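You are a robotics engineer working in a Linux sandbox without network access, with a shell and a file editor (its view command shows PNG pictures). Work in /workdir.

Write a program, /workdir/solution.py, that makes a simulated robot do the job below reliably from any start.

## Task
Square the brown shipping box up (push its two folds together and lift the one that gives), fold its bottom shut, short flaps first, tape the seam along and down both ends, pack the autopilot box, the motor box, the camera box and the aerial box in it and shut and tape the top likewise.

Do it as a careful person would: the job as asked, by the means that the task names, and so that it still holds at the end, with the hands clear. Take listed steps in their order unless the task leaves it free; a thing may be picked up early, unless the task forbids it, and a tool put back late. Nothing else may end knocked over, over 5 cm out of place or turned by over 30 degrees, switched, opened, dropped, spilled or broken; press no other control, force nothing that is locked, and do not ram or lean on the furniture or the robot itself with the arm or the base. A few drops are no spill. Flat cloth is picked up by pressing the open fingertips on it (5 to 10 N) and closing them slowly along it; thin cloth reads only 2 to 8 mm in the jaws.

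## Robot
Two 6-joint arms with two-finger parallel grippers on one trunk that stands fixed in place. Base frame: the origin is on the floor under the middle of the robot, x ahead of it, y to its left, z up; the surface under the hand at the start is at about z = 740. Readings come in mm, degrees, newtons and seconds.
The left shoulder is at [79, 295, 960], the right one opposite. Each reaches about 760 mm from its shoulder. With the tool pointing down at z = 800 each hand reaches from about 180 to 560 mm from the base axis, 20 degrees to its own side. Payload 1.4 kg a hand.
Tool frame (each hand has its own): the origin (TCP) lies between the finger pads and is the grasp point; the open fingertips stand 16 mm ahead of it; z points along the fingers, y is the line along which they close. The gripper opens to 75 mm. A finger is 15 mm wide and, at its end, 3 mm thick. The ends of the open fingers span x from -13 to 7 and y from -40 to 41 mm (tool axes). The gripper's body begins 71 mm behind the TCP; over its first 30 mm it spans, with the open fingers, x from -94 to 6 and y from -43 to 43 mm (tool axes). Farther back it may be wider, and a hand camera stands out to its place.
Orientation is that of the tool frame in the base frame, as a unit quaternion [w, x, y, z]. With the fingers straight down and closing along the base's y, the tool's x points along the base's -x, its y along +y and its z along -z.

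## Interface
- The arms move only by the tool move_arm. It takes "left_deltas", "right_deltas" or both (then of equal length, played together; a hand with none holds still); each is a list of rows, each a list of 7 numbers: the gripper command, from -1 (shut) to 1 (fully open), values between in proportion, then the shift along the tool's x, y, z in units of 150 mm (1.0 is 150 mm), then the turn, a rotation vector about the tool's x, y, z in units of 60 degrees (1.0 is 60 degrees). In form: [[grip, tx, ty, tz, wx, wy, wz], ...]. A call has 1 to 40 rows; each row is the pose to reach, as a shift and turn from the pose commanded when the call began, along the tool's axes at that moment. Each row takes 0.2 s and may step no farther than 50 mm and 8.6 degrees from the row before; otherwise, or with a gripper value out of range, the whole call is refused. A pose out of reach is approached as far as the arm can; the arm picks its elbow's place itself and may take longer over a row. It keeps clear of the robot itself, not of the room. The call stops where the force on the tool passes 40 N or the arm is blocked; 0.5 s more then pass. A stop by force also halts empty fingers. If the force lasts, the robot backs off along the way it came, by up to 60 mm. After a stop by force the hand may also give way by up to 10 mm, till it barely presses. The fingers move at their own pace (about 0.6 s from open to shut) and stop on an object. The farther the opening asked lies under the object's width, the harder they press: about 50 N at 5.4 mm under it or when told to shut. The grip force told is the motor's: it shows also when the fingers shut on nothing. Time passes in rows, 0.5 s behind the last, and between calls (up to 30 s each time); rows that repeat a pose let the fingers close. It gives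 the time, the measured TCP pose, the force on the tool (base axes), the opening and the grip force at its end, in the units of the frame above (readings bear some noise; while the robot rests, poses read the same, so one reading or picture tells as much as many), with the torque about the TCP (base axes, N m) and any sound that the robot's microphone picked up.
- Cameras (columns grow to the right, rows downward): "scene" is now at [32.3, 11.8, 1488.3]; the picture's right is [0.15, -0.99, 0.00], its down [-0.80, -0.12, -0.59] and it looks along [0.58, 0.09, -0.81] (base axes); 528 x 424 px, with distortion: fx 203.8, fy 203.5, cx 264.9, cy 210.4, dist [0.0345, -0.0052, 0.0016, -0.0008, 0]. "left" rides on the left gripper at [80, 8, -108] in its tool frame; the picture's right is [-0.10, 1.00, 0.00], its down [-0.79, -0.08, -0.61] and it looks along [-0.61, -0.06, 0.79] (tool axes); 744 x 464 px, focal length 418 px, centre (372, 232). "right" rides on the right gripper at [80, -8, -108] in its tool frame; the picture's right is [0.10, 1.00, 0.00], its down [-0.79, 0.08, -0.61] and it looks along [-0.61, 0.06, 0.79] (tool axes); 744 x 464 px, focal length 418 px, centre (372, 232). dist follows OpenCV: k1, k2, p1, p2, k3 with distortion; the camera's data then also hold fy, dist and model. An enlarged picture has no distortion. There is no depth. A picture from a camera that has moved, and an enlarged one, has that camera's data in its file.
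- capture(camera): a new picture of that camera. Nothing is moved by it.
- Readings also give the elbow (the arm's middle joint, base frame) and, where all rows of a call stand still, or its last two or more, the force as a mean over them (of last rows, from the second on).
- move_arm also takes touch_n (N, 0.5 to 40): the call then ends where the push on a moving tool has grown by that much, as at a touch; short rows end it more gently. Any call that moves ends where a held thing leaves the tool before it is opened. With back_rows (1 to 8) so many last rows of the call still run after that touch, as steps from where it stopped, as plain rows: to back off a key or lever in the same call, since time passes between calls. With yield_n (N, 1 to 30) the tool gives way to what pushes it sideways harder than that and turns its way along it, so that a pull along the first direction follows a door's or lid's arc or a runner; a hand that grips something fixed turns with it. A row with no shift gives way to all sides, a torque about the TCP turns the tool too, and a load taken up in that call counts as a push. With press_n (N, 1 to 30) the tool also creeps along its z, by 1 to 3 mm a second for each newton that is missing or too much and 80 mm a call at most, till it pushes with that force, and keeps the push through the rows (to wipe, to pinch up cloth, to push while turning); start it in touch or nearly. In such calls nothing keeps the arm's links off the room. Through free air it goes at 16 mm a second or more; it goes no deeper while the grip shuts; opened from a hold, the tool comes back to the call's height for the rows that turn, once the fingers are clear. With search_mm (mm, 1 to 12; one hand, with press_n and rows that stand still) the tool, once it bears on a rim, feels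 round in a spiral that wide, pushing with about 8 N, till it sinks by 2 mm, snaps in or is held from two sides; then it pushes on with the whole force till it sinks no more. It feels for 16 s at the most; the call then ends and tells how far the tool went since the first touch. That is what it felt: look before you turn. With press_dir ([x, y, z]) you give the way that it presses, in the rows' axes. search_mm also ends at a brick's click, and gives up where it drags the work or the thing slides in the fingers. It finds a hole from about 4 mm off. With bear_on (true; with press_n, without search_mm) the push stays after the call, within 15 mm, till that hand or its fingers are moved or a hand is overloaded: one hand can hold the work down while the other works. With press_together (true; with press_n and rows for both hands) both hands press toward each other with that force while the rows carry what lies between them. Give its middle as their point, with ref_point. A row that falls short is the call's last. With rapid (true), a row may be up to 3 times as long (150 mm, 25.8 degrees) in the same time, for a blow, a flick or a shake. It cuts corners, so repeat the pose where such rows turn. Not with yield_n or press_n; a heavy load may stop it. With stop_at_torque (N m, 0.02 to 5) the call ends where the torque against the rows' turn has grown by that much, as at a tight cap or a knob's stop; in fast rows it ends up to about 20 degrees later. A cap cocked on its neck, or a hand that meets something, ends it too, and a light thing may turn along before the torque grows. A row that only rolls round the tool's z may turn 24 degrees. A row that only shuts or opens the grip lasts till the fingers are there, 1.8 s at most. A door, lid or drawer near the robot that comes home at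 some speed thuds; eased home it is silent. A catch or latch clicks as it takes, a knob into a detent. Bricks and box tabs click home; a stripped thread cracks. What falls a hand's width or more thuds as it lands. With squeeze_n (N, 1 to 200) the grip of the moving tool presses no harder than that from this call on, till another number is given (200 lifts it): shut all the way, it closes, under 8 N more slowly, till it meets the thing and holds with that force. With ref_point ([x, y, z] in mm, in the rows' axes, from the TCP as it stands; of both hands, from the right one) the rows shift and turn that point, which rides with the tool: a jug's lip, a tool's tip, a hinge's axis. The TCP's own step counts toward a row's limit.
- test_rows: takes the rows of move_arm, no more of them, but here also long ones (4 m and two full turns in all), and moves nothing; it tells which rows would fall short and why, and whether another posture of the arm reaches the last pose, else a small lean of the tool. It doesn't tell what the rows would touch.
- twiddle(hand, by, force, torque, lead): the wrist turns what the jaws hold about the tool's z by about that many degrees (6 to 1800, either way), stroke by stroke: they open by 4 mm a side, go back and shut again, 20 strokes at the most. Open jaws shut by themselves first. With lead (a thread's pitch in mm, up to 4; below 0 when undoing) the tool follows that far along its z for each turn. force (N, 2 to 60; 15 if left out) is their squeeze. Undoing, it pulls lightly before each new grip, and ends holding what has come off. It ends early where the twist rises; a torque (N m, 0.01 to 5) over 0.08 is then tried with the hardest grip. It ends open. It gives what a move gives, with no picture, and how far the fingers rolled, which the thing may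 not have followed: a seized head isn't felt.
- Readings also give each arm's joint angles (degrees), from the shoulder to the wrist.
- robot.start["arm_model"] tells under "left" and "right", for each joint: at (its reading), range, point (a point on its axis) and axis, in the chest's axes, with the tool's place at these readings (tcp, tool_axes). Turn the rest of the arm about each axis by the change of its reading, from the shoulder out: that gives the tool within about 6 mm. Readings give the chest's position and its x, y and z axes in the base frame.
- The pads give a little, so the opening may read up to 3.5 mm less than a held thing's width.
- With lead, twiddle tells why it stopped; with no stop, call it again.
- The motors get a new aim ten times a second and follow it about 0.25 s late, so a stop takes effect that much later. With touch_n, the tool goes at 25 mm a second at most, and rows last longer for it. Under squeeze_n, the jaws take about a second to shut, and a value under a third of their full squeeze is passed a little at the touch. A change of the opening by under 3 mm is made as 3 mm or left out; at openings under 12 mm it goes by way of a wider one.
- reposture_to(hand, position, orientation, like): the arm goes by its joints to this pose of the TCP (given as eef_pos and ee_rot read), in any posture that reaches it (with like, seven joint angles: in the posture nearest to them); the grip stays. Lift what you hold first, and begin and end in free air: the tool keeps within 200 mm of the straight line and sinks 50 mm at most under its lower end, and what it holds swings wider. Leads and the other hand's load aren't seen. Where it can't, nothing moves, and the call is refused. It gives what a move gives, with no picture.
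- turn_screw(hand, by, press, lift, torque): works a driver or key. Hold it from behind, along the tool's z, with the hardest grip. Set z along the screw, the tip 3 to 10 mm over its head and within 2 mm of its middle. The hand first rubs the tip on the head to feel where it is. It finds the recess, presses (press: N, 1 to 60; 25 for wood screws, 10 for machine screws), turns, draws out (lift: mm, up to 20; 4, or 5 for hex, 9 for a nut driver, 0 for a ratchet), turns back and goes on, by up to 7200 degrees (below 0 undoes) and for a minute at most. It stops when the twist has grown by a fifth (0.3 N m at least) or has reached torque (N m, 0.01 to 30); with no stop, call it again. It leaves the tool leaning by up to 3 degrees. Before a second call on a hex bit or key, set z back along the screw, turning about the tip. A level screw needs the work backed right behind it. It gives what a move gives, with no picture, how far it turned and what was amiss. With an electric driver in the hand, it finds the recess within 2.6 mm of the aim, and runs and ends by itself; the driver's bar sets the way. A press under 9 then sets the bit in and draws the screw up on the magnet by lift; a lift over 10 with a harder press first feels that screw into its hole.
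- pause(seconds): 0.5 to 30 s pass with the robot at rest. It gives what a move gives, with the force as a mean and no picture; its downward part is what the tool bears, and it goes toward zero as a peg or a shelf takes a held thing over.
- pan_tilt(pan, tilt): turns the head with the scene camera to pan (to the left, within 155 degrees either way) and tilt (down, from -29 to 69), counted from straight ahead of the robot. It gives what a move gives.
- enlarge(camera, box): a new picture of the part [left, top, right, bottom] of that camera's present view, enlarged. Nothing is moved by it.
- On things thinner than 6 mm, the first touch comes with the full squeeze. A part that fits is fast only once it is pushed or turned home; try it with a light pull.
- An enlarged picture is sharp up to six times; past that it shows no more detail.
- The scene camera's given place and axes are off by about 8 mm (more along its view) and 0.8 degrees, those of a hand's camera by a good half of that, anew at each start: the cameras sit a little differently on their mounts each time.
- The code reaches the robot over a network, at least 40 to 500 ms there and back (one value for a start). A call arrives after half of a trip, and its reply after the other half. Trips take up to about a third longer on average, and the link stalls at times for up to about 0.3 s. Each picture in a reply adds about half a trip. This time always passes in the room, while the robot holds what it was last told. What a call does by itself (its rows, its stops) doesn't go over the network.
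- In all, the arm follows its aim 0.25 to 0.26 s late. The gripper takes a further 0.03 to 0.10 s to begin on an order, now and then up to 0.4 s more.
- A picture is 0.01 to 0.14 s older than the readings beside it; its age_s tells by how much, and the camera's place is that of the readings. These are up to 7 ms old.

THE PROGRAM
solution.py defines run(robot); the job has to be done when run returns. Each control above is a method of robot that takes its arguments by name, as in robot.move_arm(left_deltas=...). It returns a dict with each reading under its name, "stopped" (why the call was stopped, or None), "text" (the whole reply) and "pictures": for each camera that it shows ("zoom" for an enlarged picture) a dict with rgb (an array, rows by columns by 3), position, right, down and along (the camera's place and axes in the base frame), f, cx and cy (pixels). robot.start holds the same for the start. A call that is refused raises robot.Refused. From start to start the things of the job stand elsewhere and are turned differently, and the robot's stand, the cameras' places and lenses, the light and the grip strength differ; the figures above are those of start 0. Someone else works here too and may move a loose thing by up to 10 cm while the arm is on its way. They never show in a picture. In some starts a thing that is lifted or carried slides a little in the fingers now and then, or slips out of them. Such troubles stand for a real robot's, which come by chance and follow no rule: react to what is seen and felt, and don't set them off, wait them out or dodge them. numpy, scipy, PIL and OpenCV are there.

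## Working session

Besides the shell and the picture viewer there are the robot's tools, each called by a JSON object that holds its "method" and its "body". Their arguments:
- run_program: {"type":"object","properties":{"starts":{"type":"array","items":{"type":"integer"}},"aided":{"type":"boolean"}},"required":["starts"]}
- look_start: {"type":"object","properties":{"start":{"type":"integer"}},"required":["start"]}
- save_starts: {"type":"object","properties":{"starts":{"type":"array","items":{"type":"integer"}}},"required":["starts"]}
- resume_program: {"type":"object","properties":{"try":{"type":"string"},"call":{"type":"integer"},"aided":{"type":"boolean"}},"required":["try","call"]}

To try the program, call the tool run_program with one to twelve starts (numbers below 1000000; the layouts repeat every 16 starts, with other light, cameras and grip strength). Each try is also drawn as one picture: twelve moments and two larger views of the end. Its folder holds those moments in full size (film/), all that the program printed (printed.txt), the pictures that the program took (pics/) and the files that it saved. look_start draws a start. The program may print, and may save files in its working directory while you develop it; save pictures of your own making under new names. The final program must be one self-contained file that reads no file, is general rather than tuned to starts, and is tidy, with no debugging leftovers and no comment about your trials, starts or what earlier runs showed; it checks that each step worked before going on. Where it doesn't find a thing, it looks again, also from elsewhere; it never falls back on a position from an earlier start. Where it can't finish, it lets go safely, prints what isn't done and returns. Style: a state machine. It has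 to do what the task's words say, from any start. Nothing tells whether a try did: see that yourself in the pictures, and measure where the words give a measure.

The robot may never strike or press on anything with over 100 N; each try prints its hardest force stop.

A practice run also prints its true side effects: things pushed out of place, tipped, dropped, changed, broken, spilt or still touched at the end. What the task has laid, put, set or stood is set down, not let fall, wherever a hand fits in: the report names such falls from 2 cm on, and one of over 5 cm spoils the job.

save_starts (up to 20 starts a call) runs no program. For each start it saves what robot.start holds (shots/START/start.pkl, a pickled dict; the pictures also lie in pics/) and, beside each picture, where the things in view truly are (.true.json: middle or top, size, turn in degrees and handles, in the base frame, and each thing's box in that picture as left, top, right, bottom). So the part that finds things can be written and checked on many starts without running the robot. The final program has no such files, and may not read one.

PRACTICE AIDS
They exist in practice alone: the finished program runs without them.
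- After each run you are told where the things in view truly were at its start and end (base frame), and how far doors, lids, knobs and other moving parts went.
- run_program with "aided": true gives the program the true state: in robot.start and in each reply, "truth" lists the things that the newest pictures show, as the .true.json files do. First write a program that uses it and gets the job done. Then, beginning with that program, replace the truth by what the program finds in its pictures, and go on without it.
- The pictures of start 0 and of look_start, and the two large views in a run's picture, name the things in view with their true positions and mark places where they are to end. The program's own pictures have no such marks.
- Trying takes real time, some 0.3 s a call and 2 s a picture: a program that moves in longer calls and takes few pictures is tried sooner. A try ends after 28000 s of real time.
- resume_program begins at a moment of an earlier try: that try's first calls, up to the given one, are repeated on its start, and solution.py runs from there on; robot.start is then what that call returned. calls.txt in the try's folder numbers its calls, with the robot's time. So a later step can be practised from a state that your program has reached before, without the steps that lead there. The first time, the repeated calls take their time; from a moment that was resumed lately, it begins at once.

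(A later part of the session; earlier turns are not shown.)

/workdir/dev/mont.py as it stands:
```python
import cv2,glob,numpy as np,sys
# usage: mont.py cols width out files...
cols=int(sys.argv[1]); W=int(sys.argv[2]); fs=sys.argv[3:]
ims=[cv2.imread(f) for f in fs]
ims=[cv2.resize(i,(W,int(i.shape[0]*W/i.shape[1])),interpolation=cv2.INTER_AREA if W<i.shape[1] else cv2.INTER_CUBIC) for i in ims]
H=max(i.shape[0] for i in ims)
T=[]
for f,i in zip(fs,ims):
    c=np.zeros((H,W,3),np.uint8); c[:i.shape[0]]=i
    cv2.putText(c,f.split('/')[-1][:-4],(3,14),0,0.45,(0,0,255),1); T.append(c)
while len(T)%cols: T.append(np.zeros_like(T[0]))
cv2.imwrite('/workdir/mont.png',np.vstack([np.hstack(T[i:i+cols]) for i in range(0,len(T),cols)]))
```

```bash
cd /workdir; cat runs/053_start9/log.txt | cut -c1-190 | head -60; grep -v "^ \." runs/053_start13/log.txt | cut -c1-200 | head -18;  grep "cal \|see" runs/053_start3/log.txt | cut -c1-200 | head -12; grep -n "pick" runs/053_start3/log.txt | head -8
```

```text
== calibrate #0 t0
 .calibrate:797 #3 t4 L[369 79 966] e[-1 -1 1] F[0 0 0] w0 R[370 -160 966] e[0 0 1] F[2 1 1] w0 
 tip #4 left [257.2 193.8] [-2.8 -12.1]
 tip #5 right [268.7 202.8] [0.9 -7 ]
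 .calibrate:797 #6 t6 L[499 90 869] e[-1 0 -1] F[-4 1 0] w0 R[498 -172 870] e[-2 -2 0] F[-3 -1 0] w0 
 tip #7 left [267.2 118.7] [2.3 -58.1]
 tip #8 right [258.9 120.1] [-5.2 -58.8]
 .calibrate:797 #9 t8 L[399 35 860] e[-1 0 0] F[2 0 -1] w0 R[400 -115 861] e[0 0 1] F[3 1 0] w0 
 tip #10 left [291 126] [15.7 -54 ]
 tip #11 right [236.8 136 ] [-17.5 -48.2]
 .calibrate:797 #12 t10 L[383 230 852] e[3 0 2] F[4 -2 -1] w0 R[382 -310 852] e[2 0 2] F[3 1 1] w0 
 tip #13 left [235.2 121.8] [-14.9 -58 ]
 tip #14 right [269.7 117.3] [1.8 -59.7]
 cal 8 shift [1.9 1.9 -12.1] twist [0.2 3.7 0.3] off [0 -2.9 1 ] [-0.3 2.5 0.5] res [1 -34 -3 -38 -6 1 3 3 -17 2 13 -2 11 6 -3 9]
== survey #14 t10
 .park:738 #15 t14 L[166 497 978] e[0 -1 1] F[0 -1 -2] w0 R[78 -522 978] e[-1 1 0] F[0 2 -2] w0 
 see #17 shipping NO [np.float64(0.69), np.float64(0.7)] (469 -333 120) [2 76] err(30 -116 0) 
 see #18 shipping NO [np.float64(0.69), np.float64(0.69)] (469 -333 120) [2 76] err(30 -116 0) 
 .park:738 #19 t16 L[166 497 978] e[-1 -1 1] F[0 -1 -1] w0 R[78 -522 978] e[-1 1 1] F[0 2 -2] w0 
 see #21 shipping ok [np.float64(0.7), np.float64(0.72)] (468 -332 120) [2 76] err(29 -115 0) 
 see #22 tape ok [np.float64(0.76), np.float64(0.76)] (512 -587 1) 
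 see #23 autopilot ok [np.float64(0.87)] (550 57 24) err(-68 1 -3) 
 see #24 motor ok [np.float64(0.66), np.float64(0.99)] (574 -610 78) err(103 -584 -12) 
 see #25 camera ok [np.float64(0.91)] (284 12 60) err(-47 5 0) 
 see #26 aerial ok [np.float64(0.84)] (320 169 11) err(-47 0 3) 
== clear #27 t16
 .park:738 #28 t21 L[166 497 978] e[0 0 1] F[-1 -1 -1] w0 
 see #29 autopilot ok [np.float64(0.87)] (553 59 24) err(-65 3 -3) 
 see #30 motor ok [np.float64(1.0)] (561 -599 68) err(90 -573 -22) 
 see #31 camera ok [np.float64(0.9)] (284 12 58) err(-47 5 -2) 
 see #32 aerial ok [np.float64(0.84)] (322 169 9) err(-45 0 1) 
 .pick:904 #33 t25 L[319 168 796] e[-3 0 0] F[-1 2 1] w68 
 .settle:423 #34 t26 L[319 170 795] e[-2 1 -1] F[0 0 1] w68 
 .settle:423 #35 t26 L[319 170 794] e[-2 1 -2] F[-1 1 0] w68 
 .settle:423 #36 t27 L[322 169 795] e[0 0 -1] F[-1 1 0] w68 
 .pick:906 #37 t29 L[326 166 748] e[5 -2 2] F[-1 0 2] w68 
 .settle:423 #38 t30 L[323 168 745] e[1 -1 -1] F[0 1 0] w68 
 .pick:909 #39 t31 L[323 168 745] e[1 -1 -1] F[1 -1 2] w33 
 .pick:915 #40 t33 L[323 167 799] e[1 -2 3] F[1 0 0] w30 !crack 
 .put:920 #41 t37 L[286 259 799] e[6 -1 3] F[3 -2 0] w29 
 .put:921 #42 t38 L[287 270 762] e[7 10 18] F[-2 -1 26] w29 
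 .put:924 #43 t40 L[282 263 797] e[2 3 1] F[2 -2 -2] w60 
== clear #43 t40
 .park:738 #44 t45 L[166 496 977] e[0 -2 0] F[1 -1 -2] w0 
 see #45 autopilot ok [np.float64(0.86)] (553 59 24) err(-65 3 -3) 
 see #46 motor ok [np.float64(0.99)] (561 -599 65) err(90 -573 -25) 
 see #47 camera ok [np.float64(0.9)] (284 12 58) err(-47 5 -2) 
 see #48 aerial ok [np.float64(0.84), np.float64(0.57)] (255 228 -74) err(-43 -2 -2) 
 .pick:904 #49 t52 L[561 61 798] e[0 -1 0] F[0 -1 0] w74 
 .pick:906 #50 t53 L[567 58 762] e[6 -4 14] F[0 -1 5] w74 
 .settle:423 #51 t54 L[567 57 762] e[6 -5 13] F[-2 1 7] w74 
 .settle:423 #52 t55 L[568 58 761] e[7 -4 13] F[-4 2 8] w74 
 .pick:911 #53 t56 L[550 69 773] e[-11 7 -25] F[5 -4 -2] w74 
!! Trouble the autopilot box was missed [('clear', 937), ('<genexpr>', 937), ('shift', 896), ('pick', 912)]
 .let_go:1396 #54 t57 L[550 68 774] e[-10 6 -24] F[2 -1 -1] w74 R[78 -523 979] e[-1 1 2] F[0 1 -1] w0 
== clear #54 t57
 .park:738 #55 t62 L[167 497 978] e[1 0 1] F[2 3 2] w0 
 see #56 autopilot ok [np.float64(0.88)] (554 55 26) err(-69 1 -3) 
 see #57 motor ok [np.float64(0.99)] (561 -599 64) err(90 -573 -26) 
 see #58 camera ok [np.float64(0.9)] (285 12 58) err(-46 5 -2) 
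== calibrate #0 t0
 tip #4 left [251.9 212.4] [-7.1 -1.7]
 tip #5 right None None
 tip #7 left [270.3 118.1] [4.7 -59 ]
 tip #8 right [222.7 127.3] [-26.5 -52.9]
 tip #10 left None None
 tip #11 right [227.2 127.4] [-23.4 -53.6]
 tip #13 left [239.7 120.3] [-12.2 -57.5]
 tip #14 right [237.8 124.1] [-19.7 -56.5]
 cal 6 shift [-9.2 -2 -2.2] twist [-0.2 3.5 -0.1] off [-0.3 -4.2 -0.1] [1.6 5.1 0.4] res [-2 -45 -16 3 6 -3 3 1 3 4 -2 4]
== survey #14 t11
 see #17 shipping NO [np.float64(0.65), np.float64(0.67)] (482 -86 246) [2 76] err(-64 5 0) 
 see #18 shipping NO [np.float64(0.68), np.float64(0.67)] (482 -86 246) [2 76] err(-64 5 0) 
 see #21 shipping NO [np.float64(0.68), np.float64(0.68)] (482 -85 247) [2 76] err(-64 6 1) 
!! Trouble the shipping box is not to be seen [('survey', 814), ('locate', 779)]
== survey #22 t18
 see #25 shipping NO [np.float64(0.66), np.float64(0.68)] (481 -91 247) [2 76] err(-65 0 1) 
 see #26 shipping NO [np.float64(0.65), np.float64(0.68)] (481 -91 247) [2 76] err(-65 0 1) 
 cal 6 shift [-8.1 7.9 -8.4] twist [0.2 3.3 0.3] off [1.6 -4.4 1.2] [-0.4 2.4 0 ] res [-12 5 0 -50 -5 -2 13 1 10 2 -2 6]
 see #17 shipping NO [np.float64(0.69), np.float64(0.69)] (375 -208 91) [2 76] err(-58 -144 1) 
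 see #18 shipping ok [np.float64(0.69), np.float64(0.7)] (374 -208 91) [2 76] err(-59 -144 1) 
 see #19 tape ok [np.float64(0.77), np.float64(0.77)] (456 -405 7) 
 see #20 autopilot ok [np.float64(0.91)] (275 156 -65) err(-59 5 2) 
 see #21 motor ok [np.float64(0.65), np.float64(0.99)] (511 -413 -99) err(-65 -643 2) 
 see #22 camera ok [np.float64(0.87)] (408 149 10) err(-70 5 5) 
 see #23 aerial ok [np.float64(0.83)] (534 133 100) err(-81 1 6) 
 see #26 autopilot ok [np.float64(0.9)] (276 157 -66) err(-58 6 1) 
 see #27 motor ok [np.float64(1.0), np.float64(1.0)] (504 -411 -153) err(-72 -641 -52) 
 see #28 camera ok [np.float64(0.87)] (408 149 10) err(-70 5 5) 
 see #29 aerial ok [np.float64(0.83)] (534 133 100) err(-81 1 6) 
30: .pick:904 #30 t30 L[275 153 794] e[-1 -3 -2] F[2 1 0] w75 
34: .pick:906 #34 t35 L[278 156 768] e[2 -1 22] F[-5 -2 16] w75 
37: .pick:911 #37 t38 L[273 158 784] e[-3 1 -12] F[0 0 -1] w75 
38:!! Trouble the autopilot box was missed [('clear', 937), ('<genexpr>', 937), ('shift', 896), ('pick', 912)]
46: .pick:904 #44 t50 L[275 157 796] e[-1 -1 0] F[0 0 1] w74 
47: .pick:906 #45 t52 L[275 157 768] e[-1 -1 22] F[-6 -2 25] w74 
50: .pick:911 #48 t56 L[276 158 784] e[-1 -1 -12] F[2 -1 -2] w74 
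51:!! Trouble the autopilot box was missed [('clear', 937), ('<genexpr>', 937), ('shift', 896), ('pick', 912)]
```

```bash
cd /workdir; python3 dev/mont.py 4 400 runs/053_start9/pics/0{04,07,10,13,17,22,24,26}_zoom.png; cat runs/053_start9/pics/007_zoom.json | head -c 600
```

```text
[ WARN:0@0.018] global loadsave.cpp:275 findDecoder imread_('runs/053_start9/pics/007_zoom.png'): can't open/read file: check file path/integrity
[ WARN:0@0.018] global loadsave.cpp:275 findDecoder imread_('runs/053_start9/pics/010_zoom.png'): can't open/read file: check file path/integrity
[ WARN:0@0.018] global loadsave.cpp:275 findDecoder imread_('runs/053_start9/pics/013_zoom.png'): can't open/read file: check file path/integrity
[ WARN:0@0.018] global loadsave.cpp:275 findDecoder imread_('runs/053_start9/pics/017_zoom.png'): can't open/read file: check file path/integrity
Traceback (most recent call last):
  File "/workdir/dev/mont.py", line 5, in <module>
    ims=[cv2.resize(i,(W,int(i.shape[0]*W/i.shape[1])),interpolation=cv2.INTER_AREA if W<i.shape[1] else cv2.INTER_CUBIC) for i in ims]
                             ^^^^^^^
AttributeError: 'NoneType' object has no attribute 'shape'
cat: runs/053_start9/pics/007_zoom.json: No such file or directory
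```

View /workdir/mont.png

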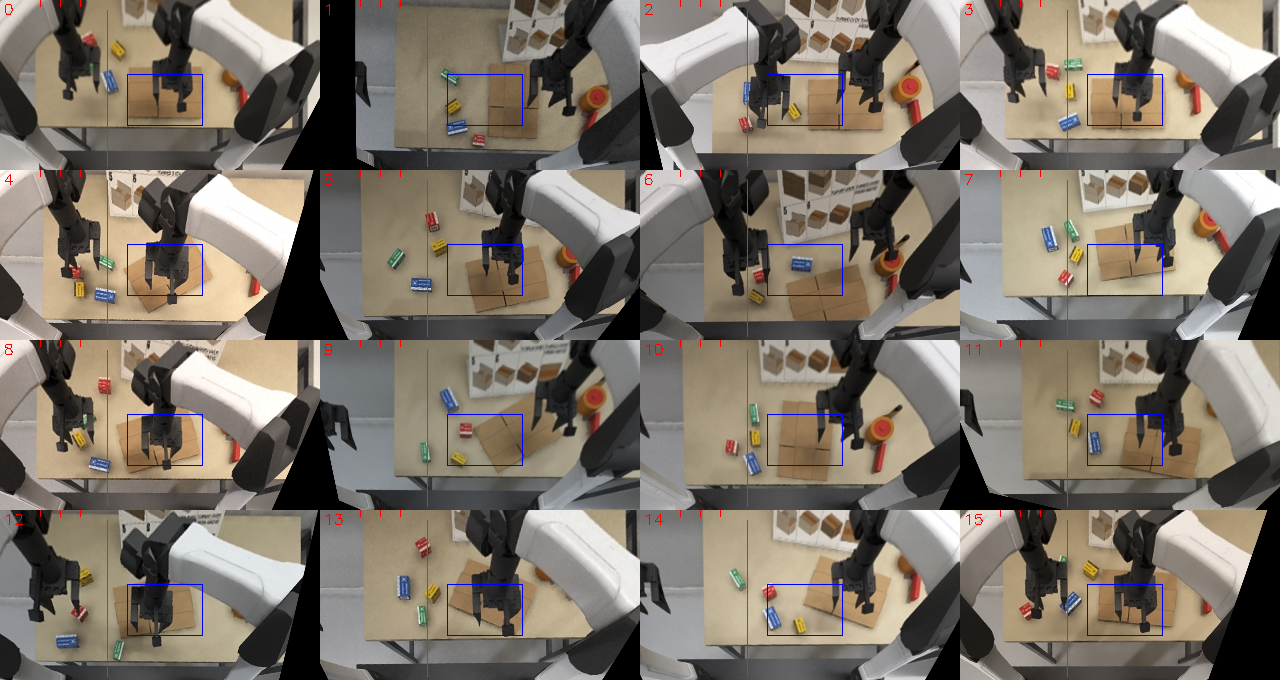

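```bash
cd /workdir; ls; wc -l src/*.py
```

```text
__pycache__
dev
mont.png
pics
runs
shots
solution.py
src
start0
  423 src/a_arm.py
  250 src/b_eye.py
  393 src/c_job.py
  324 src/d_job.py
   26 src/e_main.py
 1416 total
```

```bash
cd /workdir; cat src/a_arm.py
```

```text
"""Squares up a flat shipping box, shuts and tapes its bottom, packs four small boxes and shuts and tapes its top."""
from itertools import islice, product

import cv2
import numpy as np
from scipy.optimize import least_squares
from scipy.spatial.transform import Rotation as Rot


class Trouble(Exception):
    """A step cannot be done as planned."""


# ---------------------------------------------------------------- geometry (mm, degrees, newtons)

UP = np.array([0.0, 0.0, 1.0])


def vec(*values):
    return np.array(values, float)


def unit(v):
    return np.asarray(v, float) / np.linalg.norm(v)


def sin(deg):
    return np.sin(np.radians(deg))


def cos(deg):
    return np.cos(np.radians(deg))


def rx(deg):
    return vec([1, 0, 0], [0, cos(deg), -sin(deg)], [0, sin(deg), cos(deg)])


def ry(deg):
    return vec([cos(deg), 0, sin(deg)], [0, 1, 0], [-sin(deg), 0, cos(deg)])


def rz(deg):
    return vec([cos(deg), -sin(deg), 0], [sin(deg), cos(deg), 0], [0, 0, 1])


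def bearing(v):
    return np.degrees(np.arctan2(v[1], v[0]))


def wrap(deg, period=360):
    return (deg + period / 2) % period - period / 2


def corners(xs, ys, zs):
    return np.array([(x, y, z) for x in xs for y in ys for z in zs], float)


TABLE = 740.0
DOWN = np.diag([-1.0, 1.0, -1.0])


class Place:
    """Where a thing stands on the table and how it is turned."""

    def __init__(self, x, y, yaw):
        self.x, self.y, self.yaw = x, y, yaw
        self.p, self.R = vec(x, y, TABLE), rz(yaw)

    def at(self, *point):
        return self.p + self.R @ point

    def all(self, points):
        return self.p + points @ self.R.T

    def local(self, points):
        return (points - self.p) @ self.R

    def moved(self, u, v, turn=0.0):
        return Place(*self.at(u, v, 0)[:2], self.yaw + turn)

    def toward(self, other, share):
        return Place(*(self.p + (other.p - self.p) * share)[:2], self.yaw + wrap(other.yaw - self.yaw) * share)

    def near(self, other, mm, deg):
        return np.linalg.norm(self.p - other.p) < mm and abs(wrap(self.yaw - other.yaw)) < deg


class Block:
    """The room that solids (arrays of points) take up, as an upright cuboid turned like a place."""

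    def __init__(self, place, solids):
        points = place.local(np.concatenate(solids))
        self.place, self.low, self.high = place, points.min(axis=0), points.max(axis=0)

    def distance(self, points):
        local = self.place.local(points)
        return np.linalg.norm(np.maximum(np.maximum(self.low - local, local - self.high), 0), axis=-1)


def lean(heading, tilt, side=0.0):
    """A tool that points down, but by `tilt` toward the heading and by `side` to the left of it."""
    return rz(heading) @ rx(side) @ ry(-tilt) @ DOWN


# ---------------------------------------------------------------- the arms

LEFT, RIGHT = 1, -1
LIMITS = vec([-148, 173], [-88, 118], [2, 175], [-88, 88], [2, 178], [-118, 118])
STIFFNESS = vec(80, 80, 80, 10, 10, 10)
FRICTION = vec(0.23, 0.55, 0.38, 0.28, 0.32, 0.28)
FLANGE = vec([0, 0, 1], [0, 1, 0], [-1, 0, 0])
WRIST_TO_TCP = vec(44, 0, 166.3)
TIP = vec(0, 0, 16)
LENS = vec(80, 0, -108)
GRIPPER = vec([-46, 0, -100, 48], [-44, 0, -160, 44], [25, 0, -120, 28], [80, 0, -108, 29])
FINGER = vec([-3, 2, 10, 6], [-11, 7, -10, 12], [-22, 11, -33, 17], [-38, 14, -55, 22])


def arm_base(side):
    return vec(60, 300 * side, 960)


def forward(side, q):
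    """The tool's position and axes at these joint angles, and the points and axes of the six joints."""
    R0 = rz(-side * q[0])
    shoulder = arm_base(side) + R0 @ [20, 0, 0]
    elbow = shoulder + R0 @ ry(q[1]) @ [0, 0, 264]
    wrist = elbow + R0 @ ry(q[1] + q[2] - 90) @ [245, 0, 60]
    R3 = R0 @ ry(q[1] + q[2] + q[3] - 90)
    swivel = wrist + R3 @ [74, 0, 0]
    R = R3 @ rz(side * (q[4] - 90)) @ rx(-side * q[5]) @ FLANGE
    points = np.array([arm_base(side), shoulder, elbow, wrist, swivel, swivel])
    axes = np.array([-side * UP, R0[:, 1], R0[:, 1], R0[:, 1], side * R3[:, 2], -side * R[:, 2]])
    return swivel + R @ WRIST_TO_TCP, R, points, axes


def inverse(side, p, R):
    """The joint angles for a pose, and how many degrees they keep from their limits (below 0: out of reach)."""
    w = p - R @ WRIST_TO_TCP - arm_base(side)
    L = rz(-bearing(w)) @ R @ FLANGE.T
    swivel = np.degrees(np.arcsin(np.clip(L[1, 0], -1, 1)))
    pitch = wrap(bearing((L[0, 0], -L[2, 0])) - 60) + 60
    M = rz(-swivel) @ ry(-pitch) @ L
    out, up = np.hypot(w[0], w[1]) - 20 - 74 * cos(pitch), w[2] + 74 * sin(pitch)
    a, b, span = 264.0, np.hypot(245, 60), np.hypot(out, up)
    d = np.clip(span, 15.0, a + b - 0.01)
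    bend = 180 - np.degrees(np.arccos((a * a + b * b - d * d) / (2 * a * b)))
    q2 = bearing((up, out)) - np.degrees(np.arccos((a * a + d * d - b * b) / (2 * a * d)))
    q3 = bend + bearing((245, 60))
    q = vec(-side * bearing(w), q2, q3, pitch - q2 - q3 + 90, 90 + side * swivel, -side * bearing(M[1:, 1]))
    return q, min(np.min(np.minimum(q - LIMITS[:, 0], LIMITS[:, 1] - q)), bend - 10 - max(0.0, span - d))


def leeway(side, p, R):
    """The margin of a pose to the joints' limits and to the plate that carries the arms (below 0: unusable)."""
    q, margin = inverse(side, p, R)
    joints = forward(side, q)[2]
    parts = [(p + R @ LENS, 32), (joints[3], 42), (joints[4], 42)]
    return min(margin, *(np.hypot(max(c[0] - 165, 0), max(c[2] - 835, 0)) - r for c, r in parts))


class Aim:
    """A pose of a hand, its grip command, and the push that it gives there at a point of the tool."""

    def __init__(self, p=None, R=None, grip=None, push=(0, 0, 0), at=TIP):
        self.p, self.R, self.grip, self.push, self.at = p, R, grip, vec(*push), at

    def after(self, last):
        p, R, grip = (b if a is None else a for a, b in zip((self.p, self.R, self.grip), (last.p, last.R, last.grip)))
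        return Aim(p, R, grip, self.push, self.at)

    def point(self):
        return self.p + self.R @ self.at

    def shifted(self, by, grip=None, push=(0, 0, 0)):
        return Aim(self.p + by, self.R, self.grip if grip is None else grip, push, self.at)

    def back(self, mm, grip=None):
        return self.shifted(-mm * self.R[:, 2], grip)

    def wrench(self):
        return np.r_[self.push, np.cross(self.R @ self.at / 1000, self.push)]


SHUT = -1.0


def gap(mm):
    """The grip command for an opening."""
    return min(mm / 37.5 - 1, 1.0)


def point_aim(point, R, grip=SHUT, push=(0, 0, 0), at=TIP):
    return Aim(point - R @ at, R, grip, push, at)


class Hand:
    """What a hand reads, and what it is told. Its aims are true places: `offset` is how far off its readings are."""

    def __init__(self, name, side, reply):
        self.name, self.side = name, side
        self.offset = np.zeros(3)
        self.bear()
        self.read(reply)
        self.rest(gap(self.width))

    def bear(self, weight=0.0, at=(0, 0, 0), bulk=()):
        """Notes what the hand holds: its weight, where that acts, and balls (x, y, z, radius) round it."""
        self.weight, self.weight_at, self.bulk = weight, vec(*at), np.reshape(bulk, (-1, 4))

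    def read(self, reply):
        w, x, y, z = reply[self.name + '_ee_rot']
        self.rot = Rot.from_quat([x, y, z, w]).as_matrix()
        self.reading = vec(*reply[self.name + '_eef_pos'])
        self.q = np.delete(vec(*reply[self.name + '_joint angles']), 2)
        self.width = reply[self.name + '_grip_width']

    def rest(self, grip):
        self.sent, self.aim = (self.reading, self.rot), Aim(self.point(np.zeros(3)), self.rot, grip)
        self.lead, self.bias = np.zeros(6), np.zeros(6)

    def point(self, at=TIP):
        return self.reading + self.offset + self.rot @ at

    def error(self):
        return self.point(self.aim.at) - self.aim.point()

    def joints(self, p, R):
        return inverse(self.side, p - self.offset, R)[0]

    def leeway(self, *aims):
        return min(leeway(self.side, aim.p - self.offset, aim.R) for aim in aims)

    def azimuth(self, point):
        return bearing(point - arm_base(self.side))

    def posed(self, q, grip=None):
        p, R = forward(self.side, q)[:2]
        return Aim(p + self.offset, R, grip)

    def balls(self, aim):
        """Balls round the hand, its forearm and its load: their centres and radii."""
        finger = FINGER + (0, 18.75 * (1 + (self.aim.grip if aim.grip is None else aim.grip)), 0, 0)
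        parts = np.r_[GRIPPER, finger, finger * (1, -1, 1, 1), self.bulk]
        elbow, wrist, swivel = forward(self.side, self.joints(aim.p, aim.R))[2][2:5] + self.offset
        arm = [swivel, wrist, wrist + (elbow - wrist) / 3, wrist + (elbow - wrist) / 1.5]
        return np.r_[aim.p + parts[:, :3] @ aim.R.T, arm], np.r_[parts[:, 3], 42, 45, 42, 42]

    def room(self, aim, blocks, others=()):
        """How far the hand keeps from the table, from each block, and from each other set of balls."""
        centres, radii = self.balls(aim)
        gaps = [centres[:, 2] - TABLE] + [block.distance(centres) for block in blocks]
        gaps += [np.min(np.linalg.norm(centres[:, None] - c, axis=2) - r, axis=1) for c, r in others]
        return np.min(np.array(gaps) - radii, axis=1)

    def route(self, aim, blocks, others):
        """Three aims between which the joints can swing to an aim, raising the arm as far as things in the way need."""
        q0, q1 = self.joints(self.aim.p, self.aim.R), self.joints(aim.p, aim.R)
        need = np.minimum(20, np.minimum(self.room(self.aim, blocks, others), self.room(aim, blocks, others)) - 3)
        least, best = min(self.leeway(self.aim), 0.0) - 0.4, (-np.inf, None)
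        raises = [vec(0, -up, fold, 0, 0, 0) for up, fold in ((0, 0), (10, 0), (22, 0), (22, 14), (38, 0), (45, 22))]
        for a, b in sorted(product(raises, raises), key=lambda pair: np.abs(pair).sum()):
            stops = [q0, q0 + a, q1 + b, q1]
            way = [q for u, v in zip(stops, stops[1:]) for q in np.linspace(u, v, int(np.abs(v - u).max() / 5) + 2)]
            aims = [self.posed(q, aim.grip) for q in way]
            if self.leeway(*aims) > least and all(np.allclose(self.joints(m.p, m.R), q, atol=1) for m, q in zip(aims, way)):
                spare = min(np.min(self.room(m, blocks, others) - need) for m in aims)
                best = max(best, (spare, stops), key=lambda b: b[0])
                if spare >= 0:
                    break
        if best[0] < -18:
            raise Trouble('the %s hand finds no way to %s' % (self.name, np.round(aim.p)))
        return [self.posed(q, aim.grip) for q in best[1][1:3]] + [aim]

    def way(self, start, end, swing=False):
        """The pose at each share of a leg: on a straight line, or with the joints turning evenly."""
        if swing:
            q0, q1 = self.joints(start.p, start.R), self.joints(end.p, end.R)

            def swung(share):
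                p, R = forward(self.side, q0 + (q1 - q0) * share)[:2]
                return p + self.offset, R
            return swung
        turn = Rot.from_matrix(start.R.T @ end.R).as_rotvec()
        a, b = start.p + start.R @ end.at, end.point()

        def straight(share):
            R = start.R @ Rot.from_rotvec(turn * share).as_matrix()
            return a + (b - a) * share - R @ end.at, R
        return straight

    def command(self, q, wrench):
        """The pose to ask for so that the soft joints come to rest at q while giving this wrench."""
        p, R, points, axes = forward(self.side, q)
        force = wrench[:3] + UP * self.weight
        torque = wrench[3:] + np.cross(R @ self.weight_at / 1000, UP) * self.weight
        load = np.sum(axes * (torque + np.cross((p - points) / 1000, force)), axis=1)
        asked = np.clip(q + np.degrees(load / STIFFNESS) + self.lead + self.bias, LIMITS[:, 0] + 0.3, LIMITS[:, 1] - 0.3)
        asked[2] = max(asked[2], 20.0)
        return forward(self.side, asked)[:2]

    def correct(self, gain=0.8, most=6.0):
        """Adds what the hand still lacks of its aim to its command, up to a push of about `most` newtons."""
        bias = self.bias + gain * (self.joints(self.aim.p, self.aim.R) - inverse(self.side, self.reading, self.rot)[0])
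        self.bias = bias / max(1.0, np.max(np.abs(bias) / (most * vec(0.3, 0.3, 0.3, 1.2, 1.0, 0.6))))


def rows_needed(poses, step):
    """How many rows a list of evenly spaced poses takes."""
    pace = max(max(np.linalg.norm(b[0] - a[0]) / step, np.degrees(Rot.from_matrix(a[1].T @ b[1]).magnitude()) / 7.5)
               for a, b in zip(poses, poses[1:]))
    return max(1, int(np.ceil((len(poses) - 1) * pace)))


class Leg:
    """A stretch of motion: aims by hand, its least number of rows, its longest step, and whether the joints swing."""

    def __init__(self, aims, rows=1, step=40.0, swing=False):
        self.aims, self.rows, self.step, self.swing = aims, rows, step, swing


class Rig:
    """Moves the two soft arms, feeding forward the forces, loads and joint friction that would bend them off."""

    def __init__(self, robot):
        self.robot, self.heard, self.stopped = robot, '', None
        self.hands = Hand('left', LEFT, robot.start), Hand('right', RIGHT, robot.start)

    def go(self, *legs):
        """Plays legs (a bare dict of aims is a plain leg). Tells whether they ran without a stop."""
        legs = [leg if isinstance(leg, Leg) else Leg(leg) for leg in legs]
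        used = [h for h in self.hands if any(h in leg.aims for leg in legs)]
        now, plan = {h: h.aim for h in used}, {h: [] for h in used}
        for leg in legs:
            to = {h: leg.aims[h].after(now[h]) if h in leg.aims else now[h] for h in used}
            ways = {h: h.way(now[h], to[h], leg.swing) for h in used}
            n = max([leg.rows] + [int(np.linalg.norm(to[h].push - now[h].push) / 4 + 0.99) for h in used] +
                    [rows_needed([way(s) for s in np.linspace(0, 1, 9)], leg.step) for way in ways.values()])
            for h in used:
                least = min(h.leeway(now[h]), 0.0) - 0.5
                for s in np.arange(1, n + 1) / n:
                    p, R = ways[h](s)
                    if h.leeway(Aim(p, R)) < least:
                        raise Trouble('the %s hand cannot reach %s' % (h.name, np.round(p)))
                    wrench = now[h].wrench() * (1 - s) + to[h].wrench() * s
                    plan[h].append((h.joints(p, R), wrench, to[h].grip, leg.swing and h in leg.aims))
            now = to
        rows = {h: self.commands(h, plan[h]) for h in used}
        for h in used:
            h.aim = now[h]
        return self.send(rows)

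    def do(self, *legs):
        if not self.go(*legs):
            raise Trouble('a move was stopped: %s' % self.stopped)

    def travel(self, aims, blocks):
        """Takes hands through free air to their aims."""
        routes = {}
        for h, aim in aims.items():
            others = [o.balls(a) for o in self.hands if o is not h for a in (o.aim, aims.get(o, o.aim))]
            routes[h] = h.route(aim, blocks, others)
        now, legs = {h: h.aim for h in aims}, []
        for stage in zip(*routes.values()):
            to = dict(zip(routes, stage))
            if any(np.linalg.norm(to[h].p - now[h].p) > 0.5 for h in aims):
                legs.append(Leg(to, swing=True))
            now = to
        self.do(*legs or [aims])

    @staticmethod
    def commands(h, plan):
        rows, last = [], h.joints(h.aim.p, h.aim.R)
        for q, wrench, grip, afresh in plan:
            h.lead, last = np.clip(h.lead + q - last, -FRICTION, FRICTION), q
            h.bias = h.bias * (0.6 if afresh else 1.0)
            rows.append(h.command(q, wrench) + (grip,))
        return rows

    def send(self, rows):
        """Sends rows, parting those that step too far. After a stop the hands aim where they are."""
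        fine, last, self.heard = [], {h: h.sent for h in rows}, ''
        for row in zip(*rows.values()):
            row = dict(zip(rows, row))
            n = max(rows_needed([last[h], row[h]], 46.0) for h in rows)
            ways = {h: h.way(Aim(*last[h]), Aim(*row[h][:2], at=np.zeros(3))) for h in rows}
            fine += [{h: ways[h](k / n) + row[h][2:] for h in rows} for k in range(1, n + 1)]
            last = {h: row[h][:2] for h in rows}
        for i in range(0, len(fine), 40):
            part, deltas = fine[i:i + 40], {}
            for h in rows:
                p0, R0 = h.sent
                deltas[h.name + '_deltas'] = [
                    np.r_[grip, R0.T @ (p - p0) / 150, np.degrees(Rot.from_matrix(R0.T @ R).as_rotvec()) / 60].tolist()
                    for p, R, grip in (row[h] for row in part)]
            reply = self.note(self.robot.move_arm(**deltas))
            for h in rows:
                h.sent = part[-1][h][:2]
                if reply['stopped']:
                    h.rest(part[0][h][2])
            if reply['stopped']:
                return False
        return True

    def note(self, reply):
        for h in self.hands:
            h.read(reply)
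        self.stopped = reply['stopped']
        self.heard += ' '.join(line for line in reply['text'].splitlines() if line.startswith('heard'))
        return reply

    def wait(self, seconds):
        self.note(self.robot.pause(seconds=seconds))

    def settle(self, *hands, within=2.0, tries=3):
        """Brings free hands onto their aims."""
        for _ in range(tries):
            off = [h for h in hands if np.linalg.norm(h.error()) > within]
            for h in off:
                h.correct()
            if off:
                self.go({h: h.aim for h in off})
```

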